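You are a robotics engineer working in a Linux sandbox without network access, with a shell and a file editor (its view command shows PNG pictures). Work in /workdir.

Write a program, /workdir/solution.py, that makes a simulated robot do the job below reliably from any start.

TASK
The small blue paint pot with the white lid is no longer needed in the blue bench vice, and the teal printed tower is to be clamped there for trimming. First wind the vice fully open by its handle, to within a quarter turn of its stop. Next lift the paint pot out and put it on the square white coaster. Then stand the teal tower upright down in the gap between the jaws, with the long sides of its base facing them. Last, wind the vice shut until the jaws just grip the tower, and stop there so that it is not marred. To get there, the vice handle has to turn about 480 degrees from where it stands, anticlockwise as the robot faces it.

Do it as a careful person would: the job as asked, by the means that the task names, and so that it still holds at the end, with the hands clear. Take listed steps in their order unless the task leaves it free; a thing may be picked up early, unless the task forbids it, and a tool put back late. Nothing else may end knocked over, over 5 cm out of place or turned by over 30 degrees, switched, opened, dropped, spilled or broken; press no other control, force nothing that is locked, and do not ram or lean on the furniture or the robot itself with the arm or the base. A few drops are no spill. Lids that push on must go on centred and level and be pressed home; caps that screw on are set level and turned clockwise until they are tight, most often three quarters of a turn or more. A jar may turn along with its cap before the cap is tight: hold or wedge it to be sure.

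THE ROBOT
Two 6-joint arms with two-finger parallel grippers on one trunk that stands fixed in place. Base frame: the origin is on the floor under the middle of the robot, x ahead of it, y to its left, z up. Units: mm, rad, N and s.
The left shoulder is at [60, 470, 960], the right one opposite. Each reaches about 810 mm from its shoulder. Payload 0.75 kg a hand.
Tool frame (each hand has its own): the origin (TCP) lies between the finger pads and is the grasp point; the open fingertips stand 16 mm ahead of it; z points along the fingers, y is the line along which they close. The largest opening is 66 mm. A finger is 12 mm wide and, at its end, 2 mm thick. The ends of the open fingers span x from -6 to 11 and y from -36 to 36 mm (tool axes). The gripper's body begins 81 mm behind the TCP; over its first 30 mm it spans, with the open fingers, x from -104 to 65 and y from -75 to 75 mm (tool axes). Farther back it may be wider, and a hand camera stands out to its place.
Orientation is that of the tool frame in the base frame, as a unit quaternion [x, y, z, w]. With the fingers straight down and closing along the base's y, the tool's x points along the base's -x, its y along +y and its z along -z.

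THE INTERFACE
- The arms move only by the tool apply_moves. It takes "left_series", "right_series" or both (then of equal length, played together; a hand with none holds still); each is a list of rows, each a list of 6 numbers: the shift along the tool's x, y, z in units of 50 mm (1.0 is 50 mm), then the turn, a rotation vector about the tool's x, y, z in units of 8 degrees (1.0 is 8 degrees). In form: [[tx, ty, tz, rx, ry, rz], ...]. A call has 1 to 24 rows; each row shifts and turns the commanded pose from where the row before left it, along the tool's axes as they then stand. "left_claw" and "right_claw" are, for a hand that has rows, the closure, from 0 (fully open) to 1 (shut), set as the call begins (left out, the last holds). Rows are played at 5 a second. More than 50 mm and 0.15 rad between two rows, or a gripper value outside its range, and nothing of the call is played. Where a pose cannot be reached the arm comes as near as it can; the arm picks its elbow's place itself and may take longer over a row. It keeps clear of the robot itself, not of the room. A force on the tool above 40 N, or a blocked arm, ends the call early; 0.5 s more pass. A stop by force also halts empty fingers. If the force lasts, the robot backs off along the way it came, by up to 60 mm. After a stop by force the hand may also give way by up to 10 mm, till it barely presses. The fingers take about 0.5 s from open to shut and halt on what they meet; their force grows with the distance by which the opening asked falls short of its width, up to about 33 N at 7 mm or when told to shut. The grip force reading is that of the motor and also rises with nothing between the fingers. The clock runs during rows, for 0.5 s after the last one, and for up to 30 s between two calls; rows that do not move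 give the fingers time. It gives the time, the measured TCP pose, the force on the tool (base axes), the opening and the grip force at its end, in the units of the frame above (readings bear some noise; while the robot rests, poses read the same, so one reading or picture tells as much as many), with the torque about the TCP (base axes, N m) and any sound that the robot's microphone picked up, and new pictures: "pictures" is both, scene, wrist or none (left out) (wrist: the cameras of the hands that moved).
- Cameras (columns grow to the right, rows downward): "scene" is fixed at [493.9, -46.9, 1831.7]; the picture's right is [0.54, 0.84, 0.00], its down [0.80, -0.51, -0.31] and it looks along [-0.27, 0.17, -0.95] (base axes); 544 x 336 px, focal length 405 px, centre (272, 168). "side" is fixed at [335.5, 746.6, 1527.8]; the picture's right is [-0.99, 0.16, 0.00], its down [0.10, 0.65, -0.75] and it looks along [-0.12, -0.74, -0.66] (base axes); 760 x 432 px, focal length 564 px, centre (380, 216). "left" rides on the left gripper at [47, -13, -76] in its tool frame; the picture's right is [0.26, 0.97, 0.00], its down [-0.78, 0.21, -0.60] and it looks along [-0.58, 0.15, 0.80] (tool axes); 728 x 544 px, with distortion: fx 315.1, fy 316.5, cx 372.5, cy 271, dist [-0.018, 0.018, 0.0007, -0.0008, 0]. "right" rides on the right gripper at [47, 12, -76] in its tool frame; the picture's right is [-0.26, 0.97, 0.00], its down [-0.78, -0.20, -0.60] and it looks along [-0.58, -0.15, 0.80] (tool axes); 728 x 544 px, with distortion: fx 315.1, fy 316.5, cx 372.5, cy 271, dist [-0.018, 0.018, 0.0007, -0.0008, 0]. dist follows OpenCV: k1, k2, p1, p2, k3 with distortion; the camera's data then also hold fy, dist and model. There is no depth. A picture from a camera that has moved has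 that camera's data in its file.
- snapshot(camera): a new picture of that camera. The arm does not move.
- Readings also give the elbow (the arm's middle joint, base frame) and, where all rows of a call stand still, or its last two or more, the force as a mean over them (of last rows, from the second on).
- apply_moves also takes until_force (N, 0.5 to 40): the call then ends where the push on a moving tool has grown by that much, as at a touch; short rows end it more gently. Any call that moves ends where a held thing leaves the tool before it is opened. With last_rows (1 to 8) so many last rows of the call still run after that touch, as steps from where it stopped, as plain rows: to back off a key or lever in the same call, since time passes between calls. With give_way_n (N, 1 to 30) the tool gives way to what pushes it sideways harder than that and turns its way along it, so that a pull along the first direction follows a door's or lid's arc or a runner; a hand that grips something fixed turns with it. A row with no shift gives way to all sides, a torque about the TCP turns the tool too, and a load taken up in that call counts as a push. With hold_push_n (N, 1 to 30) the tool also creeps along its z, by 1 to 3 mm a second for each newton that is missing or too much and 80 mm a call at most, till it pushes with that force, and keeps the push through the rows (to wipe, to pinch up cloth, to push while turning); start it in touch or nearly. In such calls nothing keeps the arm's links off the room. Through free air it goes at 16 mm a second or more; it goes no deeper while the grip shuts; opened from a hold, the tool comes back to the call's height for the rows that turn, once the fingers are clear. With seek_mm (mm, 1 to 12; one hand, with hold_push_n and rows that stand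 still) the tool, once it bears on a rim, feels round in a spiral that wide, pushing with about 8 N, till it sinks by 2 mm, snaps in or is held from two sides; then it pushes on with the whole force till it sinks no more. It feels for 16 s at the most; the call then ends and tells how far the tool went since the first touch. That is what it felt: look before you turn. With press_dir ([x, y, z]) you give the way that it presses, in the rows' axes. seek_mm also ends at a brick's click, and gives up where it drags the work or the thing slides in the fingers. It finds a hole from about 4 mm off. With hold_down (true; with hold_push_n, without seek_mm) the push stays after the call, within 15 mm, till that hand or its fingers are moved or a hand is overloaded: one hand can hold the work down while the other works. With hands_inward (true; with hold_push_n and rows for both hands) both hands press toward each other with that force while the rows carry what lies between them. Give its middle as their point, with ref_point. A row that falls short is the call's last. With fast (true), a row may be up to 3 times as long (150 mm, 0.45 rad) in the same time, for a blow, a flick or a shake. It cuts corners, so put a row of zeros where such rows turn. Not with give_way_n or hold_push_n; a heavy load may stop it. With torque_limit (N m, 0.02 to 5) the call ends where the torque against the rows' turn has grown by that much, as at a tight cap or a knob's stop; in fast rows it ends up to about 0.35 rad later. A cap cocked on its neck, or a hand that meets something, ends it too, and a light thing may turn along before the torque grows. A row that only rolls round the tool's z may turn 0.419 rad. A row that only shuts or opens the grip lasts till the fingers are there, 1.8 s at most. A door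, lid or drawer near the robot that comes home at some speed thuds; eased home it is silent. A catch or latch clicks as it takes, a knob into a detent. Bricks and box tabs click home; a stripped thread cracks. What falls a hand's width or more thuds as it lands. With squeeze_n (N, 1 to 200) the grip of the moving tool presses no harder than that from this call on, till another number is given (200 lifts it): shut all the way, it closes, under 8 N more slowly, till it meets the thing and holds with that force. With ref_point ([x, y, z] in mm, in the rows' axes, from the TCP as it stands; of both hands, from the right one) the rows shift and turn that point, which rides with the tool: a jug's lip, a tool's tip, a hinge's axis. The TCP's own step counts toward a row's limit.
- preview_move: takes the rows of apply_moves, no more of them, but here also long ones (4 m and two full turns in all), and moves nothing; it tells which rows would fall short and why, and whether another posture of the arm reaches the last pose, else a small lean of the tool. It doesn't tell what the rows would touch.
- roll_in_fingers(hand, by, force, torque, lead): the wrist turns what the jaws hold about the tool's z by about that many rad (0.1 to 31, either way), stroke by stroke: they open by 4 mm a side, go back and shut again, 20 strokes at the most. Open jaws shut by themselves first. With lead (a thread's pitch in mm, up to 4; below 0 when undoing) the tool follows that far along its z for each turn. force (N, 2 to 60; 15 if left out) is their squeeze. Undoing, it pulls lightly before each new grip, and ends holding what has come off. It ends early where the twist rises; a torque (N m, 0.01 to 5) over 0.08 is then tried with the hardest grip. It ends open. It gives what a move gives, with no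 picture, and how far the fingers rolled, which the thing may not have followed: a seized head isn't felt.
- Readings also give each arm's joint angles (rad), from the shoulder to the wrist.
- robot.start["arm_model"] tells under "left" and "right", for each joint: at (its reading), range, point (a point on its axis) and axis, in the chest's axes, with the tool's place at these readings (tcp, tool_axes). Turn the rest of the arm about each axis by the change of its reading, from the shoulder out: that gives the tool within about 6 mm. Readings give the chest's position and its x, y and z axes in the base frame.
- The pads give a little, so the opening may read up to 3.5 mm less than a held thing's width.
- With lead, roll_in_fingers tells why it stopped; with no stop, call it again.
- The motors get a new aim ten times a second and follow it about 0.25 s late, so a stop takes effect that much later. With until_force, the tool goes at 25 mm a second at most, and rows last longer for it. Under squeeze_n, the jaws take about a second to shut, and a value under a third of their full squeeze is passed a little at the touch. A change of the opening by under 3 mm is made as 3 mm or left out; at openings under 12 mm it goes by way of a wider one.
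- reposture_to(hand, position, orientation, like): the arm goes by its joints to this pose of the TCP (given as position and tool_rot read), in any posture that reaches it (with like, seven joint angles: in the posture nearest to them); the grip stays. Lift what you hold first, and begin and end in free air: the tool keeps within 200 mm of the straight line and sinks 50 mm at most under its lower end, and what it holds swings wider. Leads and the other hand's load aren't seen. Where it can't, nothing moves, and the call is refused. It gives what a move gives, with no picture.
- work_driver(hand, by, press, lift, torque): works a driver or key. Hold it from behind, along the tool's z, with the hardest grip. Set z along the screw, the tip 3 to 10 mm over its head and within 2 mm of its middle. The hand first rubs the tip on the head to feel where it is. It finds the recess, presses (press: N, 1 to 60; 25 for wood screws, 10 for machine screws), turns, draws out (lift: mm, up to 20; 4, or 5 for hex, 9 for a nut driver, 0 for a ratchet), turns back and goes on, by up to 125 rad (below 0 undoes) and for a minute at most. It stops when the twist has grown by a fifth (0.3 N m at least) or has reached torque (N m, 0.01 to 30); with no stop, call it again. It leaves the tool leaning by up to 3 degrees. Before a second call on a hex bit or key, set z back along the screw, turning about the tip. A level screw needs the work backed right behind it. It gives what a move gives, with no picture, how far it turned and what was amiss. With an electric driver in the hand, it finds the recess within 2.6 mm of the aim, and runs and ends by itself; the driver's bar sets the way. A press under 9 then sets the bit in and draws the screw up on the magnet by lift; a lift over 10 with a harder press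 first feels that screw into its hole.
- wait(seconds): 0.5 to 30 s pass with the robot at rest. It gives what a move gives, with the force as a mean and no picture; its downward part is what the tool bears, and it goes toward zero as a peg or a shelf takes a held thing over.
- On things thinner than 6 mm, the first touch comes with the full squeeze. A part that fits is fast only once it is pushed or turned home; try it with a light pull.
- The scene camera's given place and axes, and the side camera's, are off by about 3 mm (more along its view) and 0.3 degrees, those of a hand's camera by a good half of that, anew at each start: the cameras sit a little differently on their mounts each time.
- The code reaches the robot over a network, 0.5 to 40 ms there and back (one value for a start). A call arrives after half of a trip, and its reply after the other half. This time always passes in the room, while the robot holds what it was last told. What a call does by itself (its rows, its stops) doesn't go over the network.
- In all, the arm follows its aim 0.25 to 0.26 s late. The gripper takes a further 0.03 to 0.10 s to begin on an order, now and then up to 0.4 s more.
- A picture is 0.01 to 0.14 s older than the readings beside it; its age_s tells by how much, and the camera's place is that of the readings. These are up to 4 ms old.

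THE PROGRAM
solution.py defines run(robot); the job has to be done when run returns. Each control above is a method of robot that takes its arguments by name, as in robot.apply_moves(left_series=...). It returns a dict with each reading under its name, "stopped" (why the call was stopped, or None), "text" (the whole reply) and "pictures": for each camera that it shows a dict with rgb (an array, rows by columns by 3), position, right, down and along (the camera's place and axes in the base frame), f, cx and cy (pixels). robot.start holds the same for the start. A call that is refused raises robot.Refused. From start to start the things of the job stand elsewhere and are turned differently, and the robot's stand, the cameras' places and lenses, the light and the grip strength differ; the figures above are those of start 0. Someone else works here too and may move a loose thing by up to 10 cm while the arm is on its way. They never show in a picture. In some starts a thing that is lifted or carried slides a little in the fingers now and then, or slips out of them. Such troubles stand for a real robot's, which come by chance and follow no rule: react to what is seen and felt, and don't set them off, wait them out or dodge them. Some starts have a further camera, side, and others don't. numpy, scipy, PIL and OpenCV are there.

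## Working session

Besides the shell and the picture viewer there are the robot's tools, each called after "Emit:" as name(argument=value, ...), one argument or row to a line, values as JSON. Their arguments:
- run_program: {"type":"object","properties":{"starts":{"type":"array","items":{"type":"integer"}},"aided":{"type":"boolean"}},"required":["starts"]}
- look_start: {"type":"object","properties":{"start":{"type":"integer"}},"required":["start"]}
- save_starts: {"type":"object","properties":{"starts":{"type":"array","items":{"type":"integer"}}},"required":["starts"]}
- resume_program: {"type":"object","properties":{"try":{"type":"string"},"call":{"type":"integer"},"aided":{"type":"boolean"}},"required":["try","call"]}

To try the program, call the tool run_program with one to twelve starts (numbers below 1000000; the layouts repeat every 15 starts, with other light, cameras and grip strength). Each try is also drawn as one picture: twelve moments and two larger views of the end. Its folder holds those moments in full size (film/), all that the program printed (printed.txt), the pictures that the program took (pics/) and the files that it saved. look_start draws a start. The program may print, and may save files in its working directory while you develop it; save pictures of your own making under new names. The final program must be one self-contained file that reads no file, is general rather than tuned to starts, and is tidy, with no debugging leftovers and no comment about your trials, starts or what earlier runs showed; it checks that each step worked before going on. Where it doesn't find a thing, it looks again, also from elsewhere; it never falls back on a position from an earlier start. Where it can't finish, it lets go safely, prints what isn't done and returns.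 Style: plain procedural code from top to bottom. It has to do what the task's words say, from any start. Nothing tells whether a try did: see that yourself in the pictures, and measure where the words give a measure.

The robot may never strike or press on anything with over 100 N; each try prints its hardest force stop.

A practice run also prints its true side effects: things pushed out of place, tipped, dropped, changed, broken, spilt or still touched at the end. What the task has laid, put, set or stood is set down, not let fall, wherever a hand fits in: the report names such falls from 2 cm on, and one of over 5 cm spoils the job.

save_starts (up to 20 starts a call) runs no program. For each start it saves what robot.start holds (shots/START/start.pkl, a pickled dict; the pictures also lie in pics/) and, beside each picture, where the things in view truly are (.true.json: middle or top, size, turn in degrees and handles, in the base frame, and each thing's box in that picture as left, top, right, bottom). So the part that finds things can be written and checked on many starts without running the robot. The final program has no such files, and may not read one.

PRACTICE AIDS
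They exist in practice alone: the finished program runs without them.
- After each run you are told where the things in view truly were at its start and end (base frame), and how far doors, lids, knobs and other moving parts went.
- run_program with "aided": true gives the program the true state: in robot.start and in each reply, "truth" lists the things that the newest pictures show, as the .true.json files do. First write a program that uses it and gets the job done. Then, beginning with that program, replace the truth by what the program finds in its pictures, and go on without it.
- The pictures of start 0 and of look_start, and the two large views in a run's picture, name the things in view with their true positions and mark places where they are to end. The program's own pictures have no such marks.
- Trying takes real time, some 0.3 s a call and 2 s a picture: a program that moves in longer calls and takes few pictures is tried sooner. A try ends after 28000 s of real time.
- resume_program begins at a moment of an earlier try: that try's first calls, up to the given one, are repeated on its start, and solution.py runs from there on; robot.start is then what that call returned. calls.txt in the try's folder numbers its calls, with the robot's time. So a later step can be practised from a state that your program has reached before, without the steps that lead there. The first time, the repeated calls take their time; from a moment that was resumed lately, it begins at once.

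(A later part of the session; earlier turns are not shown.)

```bash
cd /workdir && cat src/e_looking.py src/h_job.py; cat build.py
```

```text
# ---------------------------------------------------------------- looking

def all_but(job, name):
    """Poses of everything that is known to be on the bench or in a hand, save one thing."""
    held = {arm["held"]: tool_of(job, arm) @ arm["grip"] for arm in job["arms"].values() if arm["held"]}
    return {key: pose for key, pose in {**vice_poses(job["wound"]), **job["things"], **held}.items() if key != name}


def fit_camera(view, scene, expected, spread):
    """Fit the vice in a picture. Returns the camera's offset from its expected pose, its information and the support."""
    def place(x, _):
        return {name: inverse(nudged(expected, x)) @ pose for name, pose in scene.items()}

    def vice_pixel(x):
        return project(view, carry(place(x, view)["vice"], np.array([[0.0, 0, 70]])))[0]

    _, pixel_slopes = slopes(vice_pixel, np.zeros(6))
    pixel_spread = pixel_slopes @ spread @ pixel_slopes.T
    reach = int(np.clip(3.5 * np.sqrt(pixel_spread.diagonal().max()), 4, 70))
    poses = {name: pose for name, pose in place(np.zeros(6), view).items() if name in VICE}
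    shift, _, _ = best_cover(view, {"blue": evidence_of(view)["blue"]}, poses, reach)
    first = spread @ pixel_slopes.T @ np.linalg.solve(pixel_spread + 9 * np.eye(2), shift)
    reaches = [r for r in (14, 14, 10, 10) if r < reach] + [7, 5, 3, 2.5]
    x, information = fit([view], ("vice", "jaw"), place, first, spread, reaches)
    seen, share = support(view, place(x, view), ("vice", "jaw"))
    note("vice", "", view, place(x, view), "seen %.0f share %.2f" % (seen, share), x, "reach", reach)
    return x, information, share * min(1, seen / 50)


def correct_arm(job, arm, view):
    """Learn from the vice in a hand's picture how far the arm's readings are off; doubt them more if it fits badly."""
    mount, scene = inverse(arm["read"]) @ view["given"], all_but(job, None)

    def camera_for(errors):
        return tool_at(job, arm, arm["joints"], errors) @ shifted(mount, errors[6:9])

    view["camera"] = expected = camera_for(arm["errors"])
    arm["doubt"] = arm["doubt"] + np.diag(ERROR_DRIFT ** 2)
    if support(view, in_camera(view, scene), ("vice", "jaw"))[0] < 40:
        return
    _, effect = slopes(lambda errors: difference(camera_for(errors), expected), arm["errors"])
    errors, needed = arm["errors"], 0.6
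    for doubt in (arm["doubt"], arm["doubt"] + np.diag(0.3 * ERROR_SPREAD) ** 2):
        spread = effect @ doubt @ effect.T + np.diag(VIEW_SPREAD ** 2)
        x, information, share = fit_camera(view, scene, expected, spread)
        if share > needed:
            gain = doubt @ effect.T @ inverse(spread)
            arm["errors"] = errors + gain @ x
            arm["doubt"] = doubt - gain @ (spread - inverse(inverse(spread) + information)) @ gain.T
            view["camera"] = nudged(expected, x)
        needed = max(0.7, share + 0.08)
        if share > 0.75:
            break
    arm["sights"] += arm["errors"] is not errors


def hand_view(job, arm):
    reply = call(job, arm, np.zeros((2, 6)), pictures="wrist")
    view = make_view(reply["pictures"][arm["hand"]])
    own, other = inverse(view["given"]) @ arm["read"], other_arm(job, arm)
    beside = inverse(tool_of(job, arm)) @ tool_of(job, other)
    near = np.linalg.norm(beside[:3, 3]) < 200
    hide_fingers(view, [(own, arm["opening"])] + [(own @ beside, other["opening"])] * int(near))
    correct_arm(job, arm, view)
    return view


def fixed_views(job):
    views = []
    for name in job["cameras"]:
        views.append(make_view(job["robot"].snapshot(camera=name)["pictures"][name]))
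        views[-1]["camera"] = job["cameras"][name]
    return views


def survey(job):
    """Find the vice with the fixed cameras, and those cameras from the vice. Returns their views, if it is found."""
    views = fixed_views(job)
    found = [(view, *find_bench(view)) for view in views]
    _, best, best_share = max(found, key=lambda f: f[2])
    note("survey", [(round(share, 2), None if bench is None else difference(bench, np.eye(4))) for _, bench, share in found])
    if best_share < 0.6:
        return []
    found = [(view, bench) for view, bench, share in found if share >= 0.6 and not has_moved(bench, best, 80, 5)]
    rays = [view["given"][:3, 2] for view, _ in found]
    weights = [inverse(4 ** 2 * np.eye(3) + 14 ** 2 * np.outer(ray, ray)) for ray in rays]
    doubt = inverse(sum(weights))
    job["bench"] = best.copy()
    job["bench"][:3, 3] = doubt @ sum(weight @ bench[:3, 3] for weight, (_, bench) in zip(weights, found))
    for arm in job["arms"].values():
        arm["doubt"][9:12, 9:12] = 2 * doubt
    for name, view in zip(job["cameras"], views):
        given = inverse(job["bench"]) @ view["given"]
        first = next((difference(inverse(bench) @ view["given"], given) for v, bench in found if v is view), None)
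        if first is not None:
            x, _ = fit([view], VICE, lambda x, _: vice_in(inverse(nudged(given, x)), job["wound"]),
                       first, [4, 4, 6, 0.3, 0.3, 0.3], (3, 2.5, 2, 2))
            given = nudged(given, x)
        job["cameras"][name] = view["camera"] = given
    note("bench", difference(job["bench"], np.eye(4)))
    return views


def seen_at(job, name, views):
    """Where the pictures show a thing, or None."""
    others = all_but(job, name)
    found = [pose for pose in (sighted(view, name, others, job["things"].get(name)) for view in views) if pose is not None]
    if len(found) > 1:
        fits = [refine(views, name, pose, others, freedom(name, pose), (5, 3, 2.5)) for pose in found]
        return max(fits, key=lambda f: f[1] * (f[2] - 0.4))[0]
    return found[0] if found else None


def locate(job, name, views):
    """Bring a thing's pose up to date from pictures. Returns whether they show it."""
    pose = seen_at(job, name, views)
    if pose is not None:
        job["things"][name] = pose
    return pose is not None


def look_at(job, arm, target, yaw, tilt, distance=230):
    """Take a hand to where its camera sees a point, with the tool as near to a heading and tilt as it can be."""
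    mount = job["mounts"][arm["hand"]]
    sight = np.array([-0.27, 0, 0.96])
    ways = np.array(list(itertools.product(range(-90, 91, 15), range(-45, 46, 15), (0, 40, 90, 150, 220))))
    tools = np.array([pointing(target, yaw + turn, tilt + lean) @ frame(-mount[:3, 3] - sight * (distance + farther))
                      for turn, lean, farther in ways])
    joints = joints_for(job, arm, tools)
    costs = abs(ways) @ [1 / 30, 1 / 15, 1 / 30] + np.maximum(0, 15 - slack(arm, joints)) / 3
    usable = [k for k in np.argsort(costs) if slack(arm, joints[k]) > 4][:60]
    if usable:
        costs = costs[usable] + np.maximum(0, 45 - room_along(job, arm, joints[usable])) / 3
        travel(job, arm, joints[usable[costs.argmin()]])
    return hand_view(job, arm)


def calibrate(job, arm):
    """Let a hand look at the vice from several sides till its readings are corrected. Returns whether they are."""
    park(job, other_arm(job, arm))
    inward = heading_to(job, arm, np.zeros(2))
    for target, yaw, tilt, distance in (((-10, 0, 70), inward, 20, 230), ((-70, 0, 60), 0, 45, 230),
                                        ((0, 0, 70), inward, 50, 300), ((0, 0, 70), inward / 2, 30, 260)):
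        if arm["sights"] < 2:
            look_at(job, arm, target, yaw, tilt, distance)
    return arm["sights"] >= 2


def look_closely(job, name, spot):
    """Look for a thing with the hand that is nearer to a spot. Returns whether it is seen."""
    arm = min(job["arms"].values(), key=lambda arm: np.linalg.norm(shoulder_of(job, arm) - spot))
    park(job, other_arm(job, arm))
    return locate(job, name, [look_at(job, arm, spot, heading_to(job, arm, spot), 25)])


def find(job, name):
    """Find a thing: where it was, then with the fixed cameras, then with the hands all along the bench."""
    def confirmed():
        return name in job["things"] and look_closely(job, name, job["things"][name][:3, 3])

    if confirmed():
        return True
    for inward in PARKED:
        for arm in job["arms"].values():
            park(job, arm, inward)
        if locate(job, name, fixed_views(job)) and confirmed():
            return True
    spots = [(-20, 0, 80)] + [(x, y, 20) for y in (120, 260, -120, -260) for x in (20, 170)]
    if any(look_closely(job, name, np.array(spot)) and confirmed() for spot in spots):
        return True
    return locate(job, name, fixed_views(job))


# ---------------------------------------------------------------- the job

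def find_vice(job):
    for inward in PARKED:
        for arm in job["arms"].values():
            park(job, arm, inward)
        views = survey(job)
        if views:
            for name in LOOSE:
                locate(job, name, views)
            arm = crank_arm(job)
            return calibrate(job, other_arm(job, arm)) and calibrate(job, arm)
    return False


def find_things(job):
    return all(name in job["things"] or find(job, name) for name in LOOSE)


def open_vice(job):
    arm = crank_arm(job)
    for _ in range(6):
        if not see_handle(job, arm):
            return False
        tr(job)
        if job["wound"] < OPEN_ENOUGH + 20:
            checkpoint(job, "open")
            return True
        if take_knob(job, arm):
            turn_knob(job, arm, OPEN_ENOUGH)
        let_go_knob(job, arm)
    return False


def in_place(job, name):
    pose = job["things"][name]
    x, y, z = pose[:3, 3] - goal_places(job, name)[0][:3, 3]
    note("in place?", name, x, y, z, lean_of(pose), pose[:3, 0])
    if name == "pot":
        return np.hypot(x, y) < 25 and abs(z) < 8 and lean_of(pose) < 12
    return -OPEN_GAP < pose[0, 3] < 0 and abs(y) < 12 and abs(z) < 7 and lean_of(pose) < 7 and abs(pose[0, 0]) > 0.96


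def bring(job, name):
    for tries_left in range(6, -1, -1):
        if (name == "pot" and not find(job, "coaster")) or not find(job, name):
            return False
        tr(job)
        if in_place(job, name):
            checkpoint(job, name)
            return True
        if tries_left:
            move(job, name)
        if any(arm["held"] for arm in job["arms"].values()):
            return False
    return False


def shut_vice(job):
    arm, stops = crank_arm(job), []
    for _ in range(6):
        if not see_handle(job, arm):
            return False
        felt = (take_knob(job, arm) and turn_knob(job, arm, max(job["wound"], TOUCHING - 35))
                and feel_for_grip(job, arm))
        let_go_knob(job, arm)
        if not see_handle(job, arm) or not find(job, "tower"):
            return False
        tr(job)
        if not in_place(job, "tower"):
            if not (open_vice(job) and bring(job, "tower")):
                return False
            continue
        stops.append(job["wound"])
        stuck = len(stops) > 2 and np.ptp(stops[-3:]) < 6 and OPEN_GAP - job["wound"] * FEED < TOWER_BASE + 2
        if stuck or (felt and abs(job["wound"] - TOUCHING) < 20):
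            return True
    return False


def clear_hands(job):
    """Lay down what a hand still has, as low as it goes, and take both hands away."""
    for arm in job["arms"].values():
        if arm["held"] is not None:
            spot = free_spot(job, arm["held"], np.sign(arm["shoulder"][1]))
            tool = pointing(spot + [0, 0, 100], heading_to(job, arm, spot), 30)
            travel(job, arm, joints_for(job, arm, tool))
            lowest = min(carry(tool @ arm["grip"], part["corners"])[:, 2].min() for part in SHAPES[arm["held"]])
            straight(job, arm, shifted(tool, (0, 0, -lowest - 2)), 4)
            arm["held"] = None
        if arm["opening"] < 60:
            back_off(job, arm)
        park(job, arm)


def run(robot):
    start = robot.start
    job = dict(robot=robot, arms={hand: make_arm(start, hand) for hand in HANDS}, wound=TO_OPEN, things={},
               cameras={name: None for name in start["pictures"] if name not in HANDS}, bench=frame((3000, 0, 0)))
    note("job", job)
    take_reading(job, start)
    job["mounts"] = {hand: inverse(job["arms"][hand]["read"]) @ make_view(start["pictures"][hand])["given"] for hand in HANDS}
    steps = [("find the vice", find_vice),
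             ("find the pot, the tower and the coaster", find_things),
             ("wind the vice open", open_vice),
             ("put the paint pot on the coaster", lambda job: bring(job, "pot")),
             ("stand the tower between the jaws", lambda job: bring(job, "tower")),
             ("wind the vice shut on the tower", shut_vice),
             ("see that the pot is still on the coaster", lambda job: bring(job, "pot"))]
    try:
        while steps and steps[0][1](job):
            del steps[0]
    except robot.Refused as refusal:
        print("A call was refused:", refusal)
    clear_hands(job)
    print("Not done: " + "; ".join(text for text, _ in steps) if steps else "Done.")
import sys,glob,base64,re
src=''.join(open(f).read() for f in sorted(glob.glob('src/[a-y]_*.py')))
if sys.argv[1]=='final':
    out=''.join(l for l in src.splitlines(True) if not re.match(r'\s*(note|checkpoint|tr)\(',l))
else:
    out=src+open('dev/tail.py').read()
    if len(sys.argv)>2: out+='\nSTATE=%r\n'%base64.b64encode(open(sys.argv[2],'rb').read())
    if sys.argv[1]!='dev': out+='\n'+open(sys.argv[1]).read()
open('solution.py','w').write(out);compile(out,'s','exec');print(out.count('\n'),'lines')
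```

```bash
cd /workdir && cat src/f_crank.py; cat dev/t21.py; cat dev/tail.py; cat dev/x8.py; cat sm.py; ls dev runs
```

```text
# ---------------------------------------------------------------- the handle
# The knob is held lightly, so that it can roll in the fingers and so that they give way where the handle stops.

def at_knob(wound, way=0):
    """The tool's pose for holding the knob: the fingers cross it at a slant, their tips clear of the crank.

    While it winds one way or the other, the tool keeps a little outside the knob's circle and leads it downward.
    """
    x, y, z = knob_at(wound)
    lead = 5 * max(0, way * np.cos(np.radians(wound - 35 * way)))
    return pointing((x - 6, y * (1 + 0.05 * abs(way)), max(z - 1 - lead, -1)), 0, 45)


def crank_arm(job):
    circle = np.array([at_knob(wound) for wound in range(0, 360, 30)])
    return max(job["arms"].values(), key=lambda arm: min(slack(arm, joints_for(job, arm, circle)).min(), 25)
               - abs(shoulder_of(job, arm)[1]) / 50)


def read_handle(job, views, within):
    """Bring the handle's turn up to date from pictures. Returns whether they show it."""
    wound, backing = find_wound(views, [view["camera"] for view in views], job["things"], job["wound"], within)
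    note("crank", "", views[0], in_camera(views[0], vice_poses(wound)), "wound %.1f backing %.0f" % (wound, backing))
    if backing > 25:
        job["wound"] = wound
    return backing > 25


def see_handle(job, arm):
    park(job, other_arm(job, arm))
    for yaw, tilt, within in ((0, 45, 75), (heading_to(job, arm, knob_at(0)), 30, 175), (0, 60, 175)):
        if read_handle(job, [look_at(job, arm, (-90, 0, 60), yaw, tilt)], within):
            return True
    return False


def take_knob(job, arm):
    if not travel(job, arm, joints_for(job, arm, at_knob(job["wound"]) @ frame((0, 0, -STAND_OFF)))):
        return False
    read_handle(job, [hand_view(job, arm)], 15)
    straight(job, arm, at_knob(job["wound"]) @ frame((0, 0, -35)), claw=0.3)
    if not straight(job, arm, at_knob(job["wound"]), 8) or settle(job, arm, at_knob(job["wound"])) > 8:
        return False
    set_fingers(job, arm, 0, squeeze_n=10)
    set_fingers(job, arm, 0, squeeze_n=5)
    note("knob", arm["opening"], difference(tool_of(job, arm), at_knob(job["wound"])))
    return 8 < arm["opening"] < 22


def turn_knob(job, arm, to):
    """Wind with the knob in the fingers. Returns whether the knob came along all the way."""
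    way, through = np.sign(to - job["wound"]), True
    while (to - job["wound"]) * way > 0.1:
        start, end = job["wound"], job["wound"] + np.clip(to - job["wound"], -60, 60)
        turns = np.linspace(start, end, int(np.ceil(abs(end - start) / 10)) + 1)[1:]
        path = joints_for(job, arm, np.array([at_knob(wound, way) for wound in turns]))
        through = drive(job, arm, path, anew=not through)
        _, y, z = tool_of(job, arm)[:3, 3] - [0, 0, SPINDLE_Z - 6]
        behind = (end - np.degrees(np.arctan2(-z, -y)) + 180) % 360 - 180
        note("turn", "%.0f behind %.1f r %.1f" % (end, behind, np.hypot(y, z)), arm["opening"], job["reply"][arm["hand"] + "_force"], DEV_handle(job))
        followed = through and abs(behind) < 30
        job["wound"] = end if followed else end - behind
        slipped = "left the tool" in (job["reply"]["stopped"] or "") and (job["wound"] - start) * way > 5
        if not (followed or slipped) or not 8 < arm["opening"] < 26:
            job["wound"] = end - behind
            return False
    return True


def feel_for_grip(job, arm):
    """Wind on in small steps with the lightest hold, till the knob stays behind and pushes the fingers apart."""
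    set_fingers(job, arm, 0, squeeze_n=3)
    least = arm["opening"]
    while job["wound"] < TOUCHING + 70 and arm["opening"] > 8:
        job["wound"] += 2.5
        through = drive(job, arm, joints_for(job, arm, at_knob(job["wound"], 1))[None], anew=False)
        note("feel", job["wound"], arm["opening"], job["reply"][arm["hand"] + "_force"], DEV_handle(job))
        if arm["opening"] > least + 4.5 or not through:
            return through
        least = min(least + 0.4, arm["opening"])
    return False


def let_go_knob(job, arm):
    set_fingers(job, arm, 50)
    straight(job, arm, tool_of(job, arm) @ frame((0, 0, -STAND_OFF)))
    set_fingers(job, arm, 66)
__name__='x'
exec(open('/workdir/dev/t5.py').read())
__name__='__main__'
from multiprocessing import Pool
def note(*a):pass
def gd(name,g): return 'h%.0f b%.0f w%.0f'%(g[2,3],np.degrees(np.arctan2(-g[2,0],-g[2,2])),width_in(name,inverse(g)))
def plan(job,name,depth=0):
    for i,P in enumerate(destinations(job,name)):
        on=onward_costs(job,name,P)
        c,arm,g=best_pick(job,name,job['things'][name],on)
        if g is None: continue
        d,pl=holding_costs(job,arm,name,g[None],P);txt='[%d] %.1f %s %s'%(i,c,arm['hand'][0],gd(name,g))
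        h=best_handover(job,arm,name,g,on[other_arm(job,arm)['hand']]) if d[0]>HANDOVER_COST+5 else (np.inf,)
        if h[0]<d[0]:
            d,pl=holding_costs(job,other_arm(job,arm),name,h[2][None],P);txt+=' => '+gd(name,h[2])
        if i and depth<2:
            job['things'][name]=pl[0];txt+=' rest %s tilt %.0f | '%(pl[0][:2,3],lean_of(pl[0]))+plan(job,name,depth+1)
        return txt
    return 'NONE'
T0=frame((34,-210,39));C0=frame((34,190,6))
def one(a):
    s,name,tag,things=a;job=mkjob(s);job['wound']=30
    job['things']=dict(dict(pot=frame((34,190,37.7)),tower=T0,coaster=C0),**things);t0=time.time()
    return '%s %s %s: %s %.0fs'%(job['bench'][:2,3].round(),name,tag,plan(job,name),time.time()-t0)
L=(0,2,3,4,5,6,10,11,13,14)
mode=sys.argv[1];cases=[]
if len(sys.argv)>2: L=list(map(int,sys.argv[2:]))
for s in L:
    if mode=='pot':
        for tag,p in (('74',frame((-6.5,5,133.5),(0,74,0))),('62',frame((-17,7,133),(0,62,0))),('54',frame((-13,4,131),(0,54,0)))): cases.append((s,'pot',tag,dict(pot=p)))
    if mode=='coaster':
        for a in range(0,360,90):
          for tag,p in (('74',frame((-6.5,5,133.5),(0,74,0))),('54',frame((-13,4,131),(0,54,0)))): cases.append((s,'pot',tag+' c%d'%a,dict(pot=p,coaster=shifted(C0,(100*np.cos(np.radians(a))*(.7 if a==180 else 1),(100 if a<180 else 60)*np.sin(np.radians(a)),0)))))
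    if mode=='tower':
        cases.append((s,'tower','0',{}))
        for a in range(0,360,90): cases.append((s,'tower','t%d'%a,dict(tower=shifted(T0,(100*np.cos(np.radians(a)),100*np.sin(np.radians(a)),0))@frame(turn=(0,0,a/9-15)))))
    if mode in('drop','droptower'):
        r=np.random.RandomState(s)
        for k in range(2):
            cases.append((s,'pot','lying',dict(pot=shifted(stance(20,90,r.rand()*360),(r.uniform(-40,100),(-130,100)[k],0)))))
            cases.append((s,'tower','lying',dict(tower=shifted(stance(8,94.5,r.rand()*360),(r.uniform(-40,100),(-130,-230)[k],0)))))
        cases.append((s,'pot','in gap',dict(pot=frame((-21,5,99.7)))))
        cases.append((s,'tower','on jaws',dict(tower=shifted(stance(122.5,90,r.rand()*360),(-10,0,0)))))
if mode=='droptower': cases=[c for c in cases if c[1]=='tower']
for t in Pool(2).imap(one,cases): print(t,flush=True)


# ---- dev only
import pickle, time, base64
np.set_printoptions(precision=1, suppress=True, linewidth=220)
DEV = dict(ims=[], job=None, n=0)
def _draw(v, poses, names, text, size=300):
    e = visible_edges(v, poses, names) if poses else dict(pixel=np.zeros((0, 2)), rim=[])
    if len(e['pixel']):
        lo, hi = e['pixel'].min(0), e['pixel'].max(0); c = (lo + hi) / 2; w = max(60, int((hi - lo).max() * 1.15 + 30))
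    else: c = np.array(v['rgb'].shape[1::-1]) / 2; w = v['rgb'].shape[1]
    s = size / w; M = np.array([[s, 0, size / 2 - s * c[0]], [0, s, size / 2 - s * c[1]]])
    im = (255 * (v['rgb'] / 255.) ** .75).astype(np.uint8); im[v['hidden'] > 0, 0] //= 2
    im = cv2.warpAffine(im, M, (size, size), flags=cv2.INTER_CUBIC if s > 1 else cv2.INTER_AREA)
    for u, r in zip(e['pixel'], e['rim']):
        cv2.circle(im, tuple(((M[:, :2] @ u + M[:, 2]) * 8).astype(int)), 6, (255, 0, 0) if r else (0, 255, 0), -1, cv2.LINE_AA, 3)
    cv2.putText(im, text, (3, 14), 0, .45, (255, 255, 0), 1)
    return im[..., ::-1]
def DEV_handle(job):
    return [t['now'] for t in job['reply'].get('truth') or [] if t['name'] == 'vice handle']
def note(name, *a):
    if name == 'job': DEV['job'] = a[0]; return
    job = DEV['job']; t = job['reply']['clock'] if job and 'reply' in job else 0
    if len(a) > 2 and isinstance(a[1], dict) and 'rgb' in a[1]:
        tag, view, poses = a[:3]; a = (tag,) + a[3:]
        names = [n for n in poses if (n in ('vice', 'jaw') if name == 'vice' else n == 'crank' if name == 'crank' else True)]
        try: cv2.imwrite('n%03d.jpg' % DEV['n'], _draw(view, poses, names, '%d %s %s' % (DEV['n'], name, ' '.join(x for x in a if isinstance(x, str)))))
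        except Exception as e: a += (repr(e),)
        name = '#%d %s' % (DEV['n'], name); DEV['n'] += 1
    with open('log.txt', 'a') as f: print('%6.1f' % t, name, *[round(x, 1) if isinstance(x, float) else x for x in a], file=f)
def checkpoint(job, tag):
    job['robot'].wait(seconds=0.5)
    pickle.dump({k: v for k, v in job.items() if k not in ('robot', 'reply')}, open(tag + '.pkl', 'wb'))
    note('checkpoint', tag)
def restore(robot, data):
    job = pickle.loads(base64.b64decode(data)); job['robot'] = robot; DEV['job'] = job
    take_reading(job, robot.start); return job
def tr(job, tag=''):
    out = {t['name']: t for t in job['reply'].get('truth') or []}
    if not out: return
    s = []
    for k, t in out.items():
        if k.split()[-1] in ('handle', 'jaw'): s.append('%s %.2f' % (k.split()[-1], t['now']))
        if k.split()[-1] in ('pot', 'tower', 'coaster'): s.append('%s %s tilt %s yaw %s' % (k.split()[-1], t['centre'], t['tilt'], t['yaw']))
    note('TRUTH', tag, ' | '.join(s))
_call = call
def call(job, arm, rows, claw=None, **options):
    r = _call(job, arm, rows, claw, **options)
    if r['stopped'] or 'reach' in r['text'] or 'sound' in r['text'] or 'short' in r['text']: note('STOP', arm['hand'], r['stopped'], '|', r['text'][:260].replace('\n', ' '), [l for l in r['text'].split('\n') if 'sound' in l])
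    return r
_check_grip = check_grip
def check_grip(job, arm, view):
    pickle.dump(dict(job={k: v for k, v in job.items() if k != 'robot'}, hand=arm['hand']), open('held%03d.pkl' % DEV['n'], 'wb'))
    out = _check_grip(job, arm, view)
    p = tool_of(job, arm) @ arm['grip']
    for t in job['reply'].get('truth') or []:
        if t['name'].endswith(arm['held']):
            V = np.array([x for x in job['reply']['truth'] if x['name'] == 'vice handle'][0]['pivot']) if any(x['name'] == 'vice handle' for x in job['reply']['truth']) else None
            note('   est', p[:3, 3], 'tilt %.0f' % lean_of(p), 'true', t['centre'], t['tilt'], t['yaw'], V)
    return out
_hand_view = hand_view
def hand_view(job, arm):
    before = pickle.dumps({k: v for k, v in job.items() if k not in ('robot', 'reply')})
    n = DEV['n']; note('view', arm['hand'], arm['joints'])
    view = _hand_view(job, arm)
    pickle.dump(dict(job=before, hand=arm['hand'], reply={k: v for k, v in job['reply'].items() if k != 'pictures'}), open('view%03d_%05d.pkl' % (n, job['reply']['clock'] * 10), 'wb'))
    return view
# recovery test: let go of a thing once, at a chosen moment; fake a moved thing by shifting the belief
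import zlib
PLAN=dict(done=set())
_run=run
def run(robot):
    r=np.random.RandomState(zlib.crc32(repr(robot.start['left_position']+robot.start['right_position']).encode()))
    PLAN.update(drop=DROP or r.choice(['pot','tower']),when=r.choice(['lift','way','way','above']),share=r.uniform(.2,.8),fake=r.choice(['tower','coaster']),
                shift=np.r_[r.uniform(-1,1,2)*70,0])
    print(PLAN);_run(robot)
DROP=None
def _drop(job,arm):
    PLAN['done'].add('drop');note('DROPPING',arm['held'],tool_of(job,arm)[:3,3])
    set_fingers(job,arm,60);set_fingers(job,arm,0)
_travel=travel
def travel(job,arm,joints):
    if arm['held']==PLAN['drop'] and 'drop' not in PLAN['done']:
        if PLAN['when']=='way':
            j=arm['joints']+PLAN['share']*(joints-arm['joints']);j[1]-=6;_travel(job,arm,j)
        if PLAN['when']=='above': _travel(job,arm,joints)
        _drop(job,arm);return False
    return _travel(job,arm,joints)
_move=move
def move(job,name):
    f=PLAN['fake']
    if 'fake' not in PLAN['done'] and (name=='pot')==(f=='coaster'):
        PLAN['done'].add('fake');job['things'][f]=shifted(job['things'][f],PLAN['shift']);note('FAKE',f,PLAN['shift'])
    _move(job,name)
import sys,glob,re
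# one-line-per-event summary of the unusual things in runs
for d in sorted(sum([glob.glob(f'runs/{a}*') for a in sys.argv[1:]],[])):
    L=open(d+'/log.txt').read().splitlines();print('==',d,open(d+'/printed.txt').read().strip()[-100:])
    ev=[];sh=[]
    for l in L:
        t=l[:4].strip();b=l[7:]
        if b.startswith('STOP'): ev.append(t+' STOP '+('left-tool' if 'left the tool' in b else 'force' if 'force on' in b else b[5:70]))
        elif b.startswith(('pick','deliver','lost','checkpoint','DROP','FAKE','search')): (b.startswith('search') and float(t)<25) or ev.append(t+' '+re.sub(r'\[ ','[',re.sub(r' +',' ',re.sub(r'(\d)\.\d*',r'\1',b))).replace('checkpoint','CP'))
        elif b.startswith('knob'): ev.append(t+' knob')
        elif ' held ' in b:
            m=re.search(r'share (\S+) \[(.*?)\]',b);x=[float(v) for v in m[2].split()]
            if float(m[1])<=.6 or max(map(abs,x[:3]))>4 or abs(x[4])>6: ev.append(t+' HELD %s %s'%(m[1],[x[0],x[2],x[4]]))
        elif ' vice ' in b: sh.append(float(re.search(r'share (\S+)',b)[1]))
        elif ' crank ' in b and float(b.split()[-1])<=25: ev.append(t+' CRANK?'+b.split()[-1])
    print('  ','; '.join(ev));print('   vice fits %d, <0.6: %d, median %.2f'%(len(sh),sum(s<.6 for s in sh),sorted(sh)[len(sh)//2] if sh else 0))
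dev:
D.json
ba.py
bad.py
base.py
e1.py
e2.py
e3.py
fric.py
h.py
kinfit.py
new_old.py
poses.pkl
show.py
t1.py
t10.py
t11.py
t12.py
t13.py
t14.py
t15.py
t16.py
t17.py
t18.py
t19.py
t2.py
t20.py
t21.py
t22.py
t23.py
t24.py
t25.py
t3.py
t4.py
t5.py
t6.py
t7.py
t8.py
t9.py
tail.py
vice0.py
vis0.py
x1.py
x2.py
x3.py
x4.py
x5.py
x6.py
x7.py
x8.py

runs:
002_start0
003_start0
004_start0
005_start0
005_start5
006_start0
006_start5
007_start11
008_start11
009_start11
010_start11
011_start11
012_start11
013_start11
014_start2
015_start2
016_start2
017_start10
017_start13
017_start21
017_start3
017_start4
017_start7
019_start21
019_start23
019_start24
019_start26
019_start27
019_start29
020_start27
020_start30
020_start31
020_start32
020_start33
020_start34
020_start35
020_start36
021_start37
021_start38
021_start39
021_start40
021_start41
021_start42
```

```bash
cd /workdir && cat src/b_vision.py
```

```text
# ---------------------------------------------------------------- pictures

def ramp(value, low, high):
    return np.clip((value - low) / (high - low), 0, 1)


def make_view(picture):
    """An undistorted picture with its lens, its camera's given pose and a map for each colour."""
    lens = np.array([[picture["f"], 0, picture["cx"]], [0, picture.get("fy", picture["f"]), picture["cy"]], [0, 0, 1.0]])
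    rgb = np.ascontiguousarray(picture["rgb"], np.uint8)
    hidden = np.zeros(rgb.shape[:2], np.uint8)
    if "dist" in picture:
        rgb = cv2.undistort(rgb, lens, np.array(picture["dist"], float))
        hidden = 1 - cv2.undistort(hidden + 1, lens, np.array(picture["dist"], float))
    lens[:2, 2] -= 0.5
    given = frame(picture["position"])
    given[:3, :3] = Rotation.from_matrix(np.c_[picture["right"], picture["down"], picture["along"]]).as_matrix()
    smooth = cv2.GaussianBlur(rgb.astype(np.float32) / 255, (0, 0), 0.7)
    hue, saturation, value = cv2.split(cv2.cvtColor(smooth, cv2.COLOR_RGB2HSV))
    lit = ramp(value * saturation, 0.02, 0.06)
    blue = ramp(abs(hue - 230), 38, 24) * lit
    wood = (abs(hue - 32) < 14) & (saturation > 0.25) & (value > 0.4)
    wood_saturation, wood_value = [np.median(m[wood]) if wood.sum() > 500 else usual
                                   for m, usual in ((saturation, 0.5), (value, 0.8))]
    colours = {"blue": blue * ramp(saturation, 0.12, 0.38),
               "paint": blue * ramp(saturation, 0.58, 0.72) * ramp(value, 0.2, 0.35),
               "teal": ramp(abs(hue - 175), 35, 20) * lit * ramp(saturation, 0.15, 0.45),
               "white": ramp(saturation / wood_saturation, 0.65, 0.35) * ramp(value / wood_value, 0.55, 0.75)}
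    return dict(lens=lens, given=given, rgb=rgb, tone=np.sqrt(smooth), colours=colours, hidden=hidden,
                dark=(value < 0.36) & (value * saturation < np.where(abs(hue - 205) < 45, 0.3 * value, 0.11)))


def hide_fingers(view, hands):
    """Mark what the fingers hide; each hand is given by its pose in the camera's frame and its opening."""
    for (tool, opening), side, levels in itertools.product(hands, (-1, 1), ([16, -20], [-20, -50, -70])):
        points = carry(tool, finger_points(opening, np.array(levels, float)) * [1, side, 1])
        points[:, 2] = np.maximum(points[:, 2], 5)
        cv2.fillConvexPoly(view["hidden"], cv2.convexHull(project(view, points).astype(np.int32)), 1)
    near = cv2.dilate(view["hidden"], np.ones((25, 25), np.uint8))
    view["hidden"] = cv2.dilate(near & view["dark"], np.ones((5, 5), np.uint8))


def in_camera(view, poses):
    return {name: inverse(view["camera"]) @ pose for name, pose in poses.items()}


def project(view, points):
    return points[:, :2] / points[:, 2:] * np.diag(view["lens"])[:2] + view["lens"][:2, 2]


def rays_at(view, pixels):
    return np.c_[(pixels - view["lens"][:2, 2]) / np.diag(view["lens"])[:2], np.ones(len(pixels))]


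def pick(image, pixels):
    pixels = pixels.astype(np.float32)
    return cv2.remap(image, pixels[..., 0], pixels[..., 1], cv2.INTER_LINEAR, borderMode=cv2.BORDER_REPLICATE)


def depths(part, pose, rays):
    """How deep each of the camera's rays goes before it meets the part."""
    normals = part["faces"][:, :3] @ pose[:3, :3].T
    towards = rays @ normals.T
    crossing = (normals @ pose[:3, 3] - part["faces"][:, 3]) / np.where(abs(towards) < 1e-9, 1e-9, towards)
    enter = np.where(towards < 0, crossing, -np.inf).max(1)
    leave = np.where(towards >= 0, crossing, np.inf).min(1)
    return np.where((enter < leave) & (leave > 0), enter, np.inf)


def visible_edges(view, poses, names):
    """Points on the edges of the named things that no thing hides; poses are in the camera's frame."""
    columns = []
    for name in names:
        pose = poses[name]
        for part in SHAPES[name]:
            sight = part["at"] + pose[:3, 3] @ pose[:3, :3]
            one, other = [(sight * part[face]).sum(1) < 0 for face in ("one", "other")]
            points = carry(pose, part["at"])
            k = np.flatnonzero(((one != other) | (one & part["sharp"])) & (points[:, 2] > 20))
            pixels = project(view, points[k])
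            along = project(view, points[k] + part["along"][k] @ pose[:3, :3].T) - pixels
            outward = project(view, points[k] + 0.1 * (part["one"] + part["other"])[k] @ pose[:3, :3].T) - pixels
            scale = np.linalg.norm(along, axis=1) + 1e-9
            normal = np.c_[-along[:, 1], along[:, 0]] / scale[:, None]
            columns.append(dict(name=np.full(len(k), name), colour=np.full(len(k), part["colour"]), at=part["at"][k],
                                pixel=pixels, depth=points[k, 2], rim=(one != other)[k],
                                normal=normal * np.where((normal * outward).sum(1) < 0, -1, 1)[:, None],
                                weight=np.minimum(scale * part["length"][k] / 3, 1.5)))
    edges = {key: np.concatenate([c[key] for c in columns]) for key in columns[0]}
    parts = [(part, pose) for name, pose in poses.items() for part in SHAPES[name]]
    rays = rays_at(view, edges["pixel"])
    keep = np.min([depths(part, pose, rays) for part, pose in parts], axis=0) > edges["depth"] - 0.7
    keep &= ((edges["pixel"] > 4) & (edges["pixel"] < np.array(view["hidden"].shape[::-1]) - 5)).all(1)
    keep[keep] = view["hidden"][tuple(edges["pixel"][keep, ::-1].astype(int).T)] == 0
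    edges = {key: value[keep] for key, value in edges.items()}
    rays = rays_at(view, edges["pixel"] + 2.5 * edges["normal"])
    behind = np.array([depths(part, pose, rays) for part, pose in parts])
    colours = np.array([part["colour"] for part, _ in parts])
    edges["beyond"] = np.where(np.isinf(behind.min(0)), "", colours[behind.argmin(0)])
    return edges


def match_edges(view, edges, reach):
    """For each edge point, how far along its normal the picture has such an edge, and how clearly."""
    if len(edges["at"]) == 0:
        return np.zeros(0), np.zeros(0)
    steps = np.arange(-reach - 1, reach + 1.01, 0.5)
    pixels = edges["pixel"][:, None] + steps[:, None] * edges["normal"][:, None]
    tone = pick(view["tone"], pixels)
    contrast = np.linalg.norm(tone[:, 4:] - tone[:, :-4], axis=2) / 0.12
    contrast = 0.6 * contrast / np.sqrt(1 + contrast ** 2 / 2)
    agreed, keyed = np.zeros_like(contrast), np.zeros(len(contrast), bool)
    for key, members in (("blue", ("blue", "paint")), ("paint", ("paint",)), ("teal", ("teal",)), ("white", ("white",))):
        sign = (np.isin(edges["colour"], members) * 1.0 - np.isin(edges["beyond"], members)) * edges["rim"]
        if sign.any():
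            colour = pick(view["colours"][key], pixels)
            agreed = np.maximum(agreed, (colour[:, :-4] - colour[:, 4:]) * sign[:, None] / 0.25)
            keyed |= sign != 0
    plain = np.where(edges["name"] == "pot", 0.4, 0.15)[:, None]    # the pot's label and gloss hide its colours
    score = np.where(keyed[:, None], contrast * np.minimum(plain + agreed, 1) * 1.5 + 0.05 * np.minimum(agreed, 2), contrast)
    steps = steps[2:-2]
    score = (score + 1e-6) * (pick(view["hidden"], pixels[:, 2:-2]) == 0)
    before, middle, after = score[:, :-2], score[:, 1:-1], score[:, 2:]
    peak = (middle >= before) & (middle > after) & (before > 0) & (after > 0)
    best = np.arange(len(score)), (middle * peak * np.exp(-(steps[1:-1] / reach) ** 2)).argmax(1)
    bend = np.minimum(before[best] - 2 * middle[best] + after[best], -1e-6)
    offset = steps[1:-1][best[1]] + 0.25 * (before[best] - after[best]) / bend * peak[best]
    return offset, np.clip(middle[best] - 0.08, 0, 1) * peak[best]


def support(view, poses, names):
    """How much of the things' outline is in sight, and what share of that the picture bears out."""
    edges = visible_edges(view, poses, names)
    if len(edges["at"]) == 0:
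        return 0, 0
    allowed = np.clip(0.7 * view["lens"][0, 0] / edges["depth"], 1.6, 4)
    offset, clearness = match_edges(view, edges, round(allowed.max() + 1))
    borne_out = np.minimum(clearness / 0.3, 1) * (abs(offset) < allowed)
    sides = edges["pixel"][:, None] + np.array([[-4], [4]]) * edges["normal"][:, None]
    white_on_white = (edges["colour"] == "white") & (pick(view["colours"]["white"], sides).min(1) > 0.5)
    weight = edges["weight"] * edges["rim"] * (edges["beyond"] != edges["colour"])
    weight = weight * np.where(white_on_white, np.maximum(borne_out, 0.2), 1)
    return weight.sum(), weight @ borne_out / (weight.sum() + 1e-6)


def fit(views, names, place, x, spread, reaches, expected=None):
    """Adjust x till the edges of the things at place(x, view) lie on those in the pictures.

    Returns x and the information that the pictures alone give about it.
    """
    x = np.array(x, float)
    expected = np.zeros(len(x)) if expected is None else np.array(expected, float)
    prior = inverse(spread) if np.ndim(spread) == 2 else np.diag(1.0 / np.square(spread))
    information = np.zeros_like(prior)
    for reach in reaches:
        sets = [visible_edges(view, place(x, view), names) for view in views]
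        matches = [match_edges(view, edges, reach) for view, edges in zip(views, sets)]
        weight = np.concatenate([edges["weight"] * clearness for edges, (_, clearness) in zip(sets, matches)])
        if weight.sum() < 3:
            break

        def misses(trial):
            out = []
            for view, edges, (offset, _) in zip(views, sets, matches):
                poses, points = place(trial, view), np.zeros_like(edges["at"])
                for name in names:
                    points[edges["name"] == name] = carry(poses[name], edges["at"][edges["name"] == name])
                out.append(((project(view, points) - edges["pixel"]) * edges["normal"]).sum(1) - offset)
            return np.concatenate(out)

        miss, jacobian = slopes(misses, x)
        for tightness in (0.6, 0.36, 0.24, 0.18):
            scale = max(0.6, reach * tightness)
            trust = weight / (1 + (miss / scale) ** 2) ** 2 / (10 * scale ** 2)
            information = jacobian.T @ (jacobian * trust[:, None])
            step = -np.linalg.solve(information + prior, jacobian.T @ (trust * miss) + prior @ (x - expected))
            x, miss = x + step, miss + jacobian @ step
    return x, information


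def evidence_of(view):
    """For each colour, 1 where the picture has it, -1 where it has another and 0 where it cannot tell."""
    shown = 1 - np.maximum(view["hidden"], view["dark"] * 0.7)
    evidence = {key: 2 * colour - 1 for key, colour in view["colours"].items()}
    evidence["paint"] = np.maximum.reduce([evidence["paint"], view["colours"]["white"] - 1, 1.2 * view["colours"]["blue"] - 1])
    evidence["teal"] = np.maximum(evidence["teal"], -0.6)
    return {key: (value * shown).astype(np.float32) for key, value in evidence.items()}


def best_cover(view, evidence, poses, reach):
    """The shift in the picture at which the things cover most of their colours, its score and their area."""
    parts = [(part["colour"], carry(pose, part["corners"])) for name, pose in poses.items() for part in SHAPES[name]]
    if min(points[:, 2].min() for _, points in parts) < 15:
        return np.zeros(2), -np.inf, 1
    outlines = [(colour, project(view, points)) for colour, points in sorted(parts, key=lambda p: -p[1][:, 2].mean())]
    pixels = np.vstack([outline for colour, outline in outlines if colour in evidence])
    low = np.floor(np.maximum(pixels.min(0), -reach)).astype(int)
    size = np.ceil(np.minimum(pixels.max(0), np.array(view["hidden"].shape[::-1]) + reach)).astype(int) + 1 - low
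    if size.min() < 2:
        return np.zeros(2), -np.inf, 1
    keys = [key for key in evidence if any(colour == key for colour, _ in outlines)]
    labels = np.zeros(size[::-1], np.uint8)
    for colour, outline in outlines:
        hull = cv2.convexHull(np.round((outline - low) * 8).astype(np.int32))
        cv2.fillConvexPoly(labels, hull, keys.index(colour) + 1 if colour in keys else 0, shift=3)
    window = np.float32([[1, 0, reach - low[0]], [0, 1, reach - low[1]]])
    scores = sum(cv2.matchTemplate(cv2.warpAffine(evidence[key], window, tuple(map(int, size + 2 * reach))),
                                   np.float32(labels == k + 1), cv2.TM_CCORR) for k, key in enumerate(keys))
    _, score, _, place = cv2.minMaxLoc(scores)
    return np.array(place, float) - reach, score, max(1, (labels > 0).sum())


def likeness(view, evidence, poses, name, shifts, unseen=6):
    """How well the picture has a thing's edges and colours after each of the shifts, all in the camera's frame."""
    edges = visible_edges(dict(view, hidden=0 * view["hidden"]), poses, (name,))
    if len(edges["at"]) == 0:
        return np.zeros(len(shifts))
    points = np.maximum(carry(poses[name], edges["at"]) + shifts[:, None], [-np.inf, -np.inf, 10])
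    pixels = project(view, points.reshape(-1, 3)).reshape(len(shifts), -1, 2)
    step = edges["normal"] * np.clip(2.5 * view["lens"][0, 0] / poses[name][2, 3], 1.3, 4)
    across, along = [np.minimum(np.linalg.norm(pick(view["tone"], pixels + s) - pick(view["tone"], pixels - s), axis=2) / 0.15, 1)
                     for s in (step, step[:, ::-1] * [1, -1])]
    score = across - along
    for colour in set(edges["colour"]) & set(evidence):
        k = edges["colour"] == colour
        inside, outside = [pick(evidence[colour], pixels[:, k] + side * step[k]) for side in (-1.3, 1.3)]
        ends_there = (edges["rim"] & (edges["beyond"] != colour))[k] & (colour == SHAPES[name][0]["colour"])
        score[:, k] += inside - np.maximum(outside, 0) * ends_there
    weight = edges["weight"] * (pick(view["hidden"], pixels) == 0)
    return (score * weight).sum(1) / (weight.sum(1) + 0.3 * edges["weight"].sum() + unseen)


def blobs(view, colour, least):
    """Middles and areas of the picture's patches of a colour, the largest first."""
    mask = np.uint8((view["colours"][colour] > 0.5) & (view["hidden"] == 0))
    mask = cv2.morphologyEx(mask, cv2.MORPH_CLOSE, np.ones((3, 3), np.uint8))
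    _, _, stats, middles = cv2.connectedComponentsWithStats(mask)
    return [(middles[k], stats[k, 4]) for k in 1 + np.argsort(-stats[1:, 4]) if stats[k, 4] >= least]


def at_height(view, camera, pixel, height):
    """Where the ray through a pixel comes down to this height; far off if it does not."""
    ray = camera[:3, :3] @ rays_at(view, np.array([pixel]))[0]
    return camera[:3, 3] + ray * max(camera[2, 3] - height, 1) / max(-ray[2], 0.02)


def place_by_colour(view, camera, evidence, poses_at, guess, pixel, reach):
    """Stand a thing at the height of a guess on the ray through a pixel and slide it onto its colours."""
    pose = guess.copy()
    pose[:3, 3] = at_height(view, camera, pixel, guess[2, 3])
    shift, score, area = best_cover(view, evidence, poses_at(inverse(camera) @ pose), reach)
    pose[:3, 3] = at_height(view, camera, pixel + shift, guess[2, 3])
    return score, score / area, pose


# ---------------------------------------------------------------- finding the vice

def vice_in(bench, wound):
    """Poses of the vice's parts in the frame in which the bench has this pose."""
    return {name: bench @ pose for name, pose in vice_poses(wound).items()}


def find_bench(view):
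    """The bench frame in the base frame as a fixed camera sees it, and how well its picture bears that out."""
    middle, guesses, evidence = frame((20, 0, 60)), [], {"blue": evidence_of(view)["blue"]}
    for pixel, _ in blobs(view, "blue", 300)[:4]:
        tried = [place_by_colour(view, view["given"], evidence, lambda p: vice_in(p @ inverse(middle), TO_OPEN),
                                 frame((0, 0, height), (0, 0, yaw)), pixel, 16)
                 for height in range(760, 1081, 40) for yaw in range(-60, 61, 10)]
        guesses += [(share, pose @ inverse(middle)) for _, share, pose in sorted(tried, key=lambda t: -t[0])[:4]]
    found = [(None, 0)]
    for _, guess in sorted(guesses, key=lambda g: -g[0])[:8]:
        def place(x, _):
            return vice_in(inverse(view["given"]) @ nudged(guess, np.r_[x[:3], 0, 0, x[3]]), TO_OPEN)

        x, _ = fit([view], VICE, place, np.zeros(4), [60, 60, 80, 10], (10, 8, 6, 4, 3, 2.5, 2, 2, 2))
        seen, share = support(view, place(x, view), ("vice", "jaw"))
        found.append((nudged(guess, np.r_[x[:3], 0, 0, x[3]]), share * min(1, seen / 60)))
    return max(found, key=lambda f: f[1])


def find_wound(views, cameras, others, about, within):
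    """How far the handle is wound in, taken to lie within so many degrees of a value."""
    def poses_for(wound, view):
        camera = cameras[[v is view for v in views].index(True)]
        return {name: inverse(camera) @ pose for name, pose in {**vice_poses(wound), **others}.items()}

    def backing(wound):
        return sum(seen * (share - 0.35) for seen, share in (support(v, poses_for(wound, v), ("crank",)) for v in views))

    guess = max(np.arange(about - within, about + within + 1, 3.0), key=backing)
    x, _ = fit(views, ("crank",), lambda x, view: poses_for(x[0], view), [guess], [5], (4, 3, 2), [guess])
    return x[0], backing(x[0])


# ---------------------------------------------------------------- finding loose things

LEAST_LIKENESS = {"pot": 0.5, "tower": 0.65, "coaster": 0.95}


def stance(height, tilt, yaw):
    return frame((0, 0, height), (0, 0, yaw)) @ frame(turn=(0, tilt, 0))


def stances_of(name):
    """The ways a thing can come to rest, as poses with the height of its origin."""
    if name == "coaster":
        return [stance(COASTER_TOP, 0, yaw) for yaw in range(0, 90, 6)]
    if name == "tower":
        return ([stance(floor + TOWER_HALF, 0, yaw) for floor in (0, GAP_FLOOR) for yaw in range(0, 180, 10)]
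                + [stance(8, 94.5, yaw) for yaw in range(0, 360, 10)]
                + [stance(22.5, 93.8, yaw) @ frame(turn=(0, 0, 90)) for yaw in range(0, 360, 10)]
                + [stance(JAW_TOP + 8, 90, yaw) for yaw in range(0, 360, 15)])
    return ([stance(floor + POT_HALF, tilt, 0) for floor in (3, GAP_FLOOR) for tilt in (0, 180)]
            + [stance(floor + POT_RADIUS, 90, yaw) for floor in (0, GAP_FLOOR) for yaw in range(0, 360, 15)]
            + [stance(height, tilt, yaw) for height, tilt in ((118, 25), (126, 40), (131, 55), (133, 73), (135, 95))
               for yaw in range(0, 360, 20)])


def refine(views, name, guess, others, spread, reaches=(10, 7, 5, 3, 2.5)):
    """Fit a thing near a guess. Returns its pose, how much of it is in sight and the share borne out."""
    def place(x, view):
        return {key: inverse(view["camera"]) @ pose for key, pose in {**others, name: guess @ frame(x[:3], x[3:])}.items()}

    x, _ = fit(views, (name,), place, np.zeros(6), spread, reaches)
    seen, share = np.array([support(view, place(x, view), (name,)) for view in views]).T
    return guess @ frame(x[:3], x[3:]), seen.sum(), seen @ share / (seen.sum() + 1e-6)


def freedom(name, pose):
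    """How far a resting thing's pose may differ from a guess, along and about its own axes."""
    if name == "pot":
        return [10, 10, 10, 12, 12, 0.01]
    up = abs(pose[2, :3])
    on_bench = pose[2, 3] < TOWER_HALF + 10
    return np.r_[12 - (9 if on_bench else 4) * up, (1.0 if on_bench else 6) + 14 * up]


def best_fit(view, name, others, guesses, within, count):
    """Slide each guess about, level, and fit those that look best. Returns the likeness, the share borne out and the pose."""
    evidence, slid = evidence_of(view), []
    shifts = np.array([(x, y, 0) for x in range(-33, 34, 3) for y in range(-33, 34, 3) if np.hypot(x, y) <= within])
    for guess in guesses:
        scores = likeness(view, evidence, in_camera(view, {**others, name: guess}), name, shifts @ view["camera"][:3, :3])
        slid.append((scores.max(), shifted(guess, shifts[scores.argmax()])))
    fits = [(0, 0, None)]
    for _, guess in sorted(slid, key=lambda s: -s[0])[:count]:
        pose, seen, share = refine([view], name, guess, others, freedom(name, guess))
        poses = in_camera(view, {**others, name: pose})
        room = min(distance_to(key, others[key], carry(pose, SHAPES[name][0]["at"])).min() for key in ("vice", "jaw"))
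        if room > -7 and seen > np.clip(20 * view["lens"][0, 0] / poses[name][2, 3], 12, 36):
            fits.append((likeness(view, evidence, poses, name, np.zeros((1, 3)))[0], share, pose))
    return max(fits, key=lambda f: f[0] * f[1])


def guesses_for(view, name):
    """Each way in which a thing could rest at a patch of its colour, on the bench near the vice or in the vice."""
    for (pixel, area), way in itertools.product(blobs(view, SHAPES[name][0]["colour"], 15)[:6], stances_of(name)):
        spot = at_height(view, view["camera"], pixel, way[2, 3])
        true_area = area * (np.linalg.norm(spot - view["camera"][:3, 3]) / view["lens"][0, 0]) ** 2
        if (-160 < spot[0] < 330 and abs(spot[1]) < 440 and true_area > (2000 if name == "coaster" else 80)
                and (spot[2] < 60 or np.hypot(spot[0] + 15, spot[1]) < 80)):
            yield shifted(way, spot * [1, 1, 0])


def sighted(view, name, others, before):
    """A thing's pose in a picture, or None. Where it was before counts for more than the rest of the bench."""
    fits = [(0, 0, None)]
    if before is not None and (inverse(view["camera"]) @ before)[2, 3] > 40:
        fits += [best_fit(view, name, others, [before], within, 1) for within in (0, 15)]
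    like, share, pose = max(fits, key=lambda f: f[0] * f[1])
    if share < 0.85:
        found = best_fit(view, name, others, guesses_for(view, name), 34, 6)
        if found[0] > LEAST_LIKENESS[name] and found[1] > 0.7 and (share <= 0.6 or found[0] * found[1] > 1.15 * like * share):
            like, share, pose = found
            note("search", name, pose[:3, 3], lean_of(pose))
    note(name, "", view, {} if pose is None else in_camera(view, {name: pose}), "like %.2f share %.2f" % (like, share), pose is not None and before is not None and difference(pose, before))
    return pose if share > 0.6 else None
```

```bash
cd /workdir && export OMP_NUM_THREADS=1 OPENBLAS_NUM_THREADS=1 && python3 build.py dev && cat dev/t5.py | head -40; grep -n "pot\b" runs/021_start37/log.txt | tail -12 | cut -c1-220; ls runs/021_start37 | head -50
```

```text
1573 lines
exec(open('/workdir/dev/show.py').read())
def mkjob(s):
    d=start(s);T=truth(s);V=np.array(T['vice jaw']['centre'])+[25,0,-68]
    job=dict(arms={h:make_arm(d,h) for h in HANDS},bench=frame(V),wound=480,things={})
    take_reading(job,d);return job
if __name__=='__main__':
  for s in (0,3,5):
    job=mkjob(s)
    for h,a in job['arms'].items():
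        print(s,h,a['lengths'],a['signs'],a['zeros'].round(2),a['low'],a['high'],a['joints'],difference(forward(a,a['joints'])[0],a['read']).round(2),joints_for(job,a,tool_of(job,a))-a['joints'])
        side=np.sign(a['shoulder'][1]);print(joints_for(job,a,inverse(job['bench'])@pointing(a['shoulder'] + [190, -70 * side, 210], -20 * side, 20)))
  for run,s in(('006_start0',0),('006_start5',5)):
    job=mkjob(s);E=[]
    for t,r in pickle.load(open(f'runs/{run}/log.pkl','rb')):
        if 'clock' in r:
            take_reading(job,r)
            for h,a in job['arms'].items():E.append(difference(forward(a,a['joints'])[0],a['read']))
    print(np.mean(E,0).round(2),np.std(E,0).round(2),np.abs(E).max(0).round(2))
121: 256.9 pick pot inf None [ 30. 290.  20.]
122: 256.9 pick pot inf None [ -20. -290.   20.]
129: 291.6 #50 pot  like 0.91 share 0.98 [ 0.2 -0.2 -0.1  0.   0.  -0. ]
130: 291.6 TRUTH  handle 24.10 | pot [336.0, 136.0, 879.0] tilt 88 yaw -103.0 | coaster [381.0, 212.0, 863.0] tilt 0 yaw 178.0 | tower [380.0, -190.0, 899.0] tilt 0 yaw -90.0 | jaw 0.40
131: 291.6 in place? pot -44.9 -75.9 -19.3 85.9 [-0.1  0.  -1. ]
132: 291.6 pick pot inf None [ 35.7 191.6  37.6]
133: 291.6 pick pot inf None [ 30.  290.   31.7]
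134: 291.6 pick pot inf None [ 30. 290.  20.]
135: 291.6 pick pot inf None [ -20. -290.   20.]
140: 325.8 #53 pot  like 0.91 share 0.98 [-0.   0.1  0.2 -0.  -0.1  0.1]
141: 325.8 TRUTH  handle 24.10 | pot [336.0, 136.0, 879.0] tilt 88 yaw -103.0 | coaster [381.0, 212.0, 863.0] tilt 0 yaw 178.0 | tower [380.0, -190.0, 899.0] tilt 0 yaw -90.0 | jaw 0.40
142: 325.8 in place? pot -45.2 -75.7 -19.3 86.1 [-0.1  0.  -1. ]
calls.txt
film
film.png
held027.pkl
log.txt
n000.jpg
n001.jpg
n002.jpg
n003.jpg
n004.jpg
n005.jpg
n006.jpg
n007.jpg
n008.jpg
n009.jpg
n010.jpg
n011.jpg
n012.jpg
n013.jpg
n014.jpg
n015.jpg
n016.jpg
n017.jpg
n018.jpg
n019.jpg
n020.jpg
n021.jpg
n022.jpg
n023.jpg
n024.jpg
n025.jpg
n026.jpg
n027.jpg
n028.jpg
n029.jpg
n030.jpg
n031.jpg
n032.jpg
n033.jpg
n034.jpg
n035.jpg
n036.jpg
n037.jpg
n038.jpg
n039.jpg
n040.jpg
n041.jpg
n042.jpg
n043.jpg
n044.jpg
```

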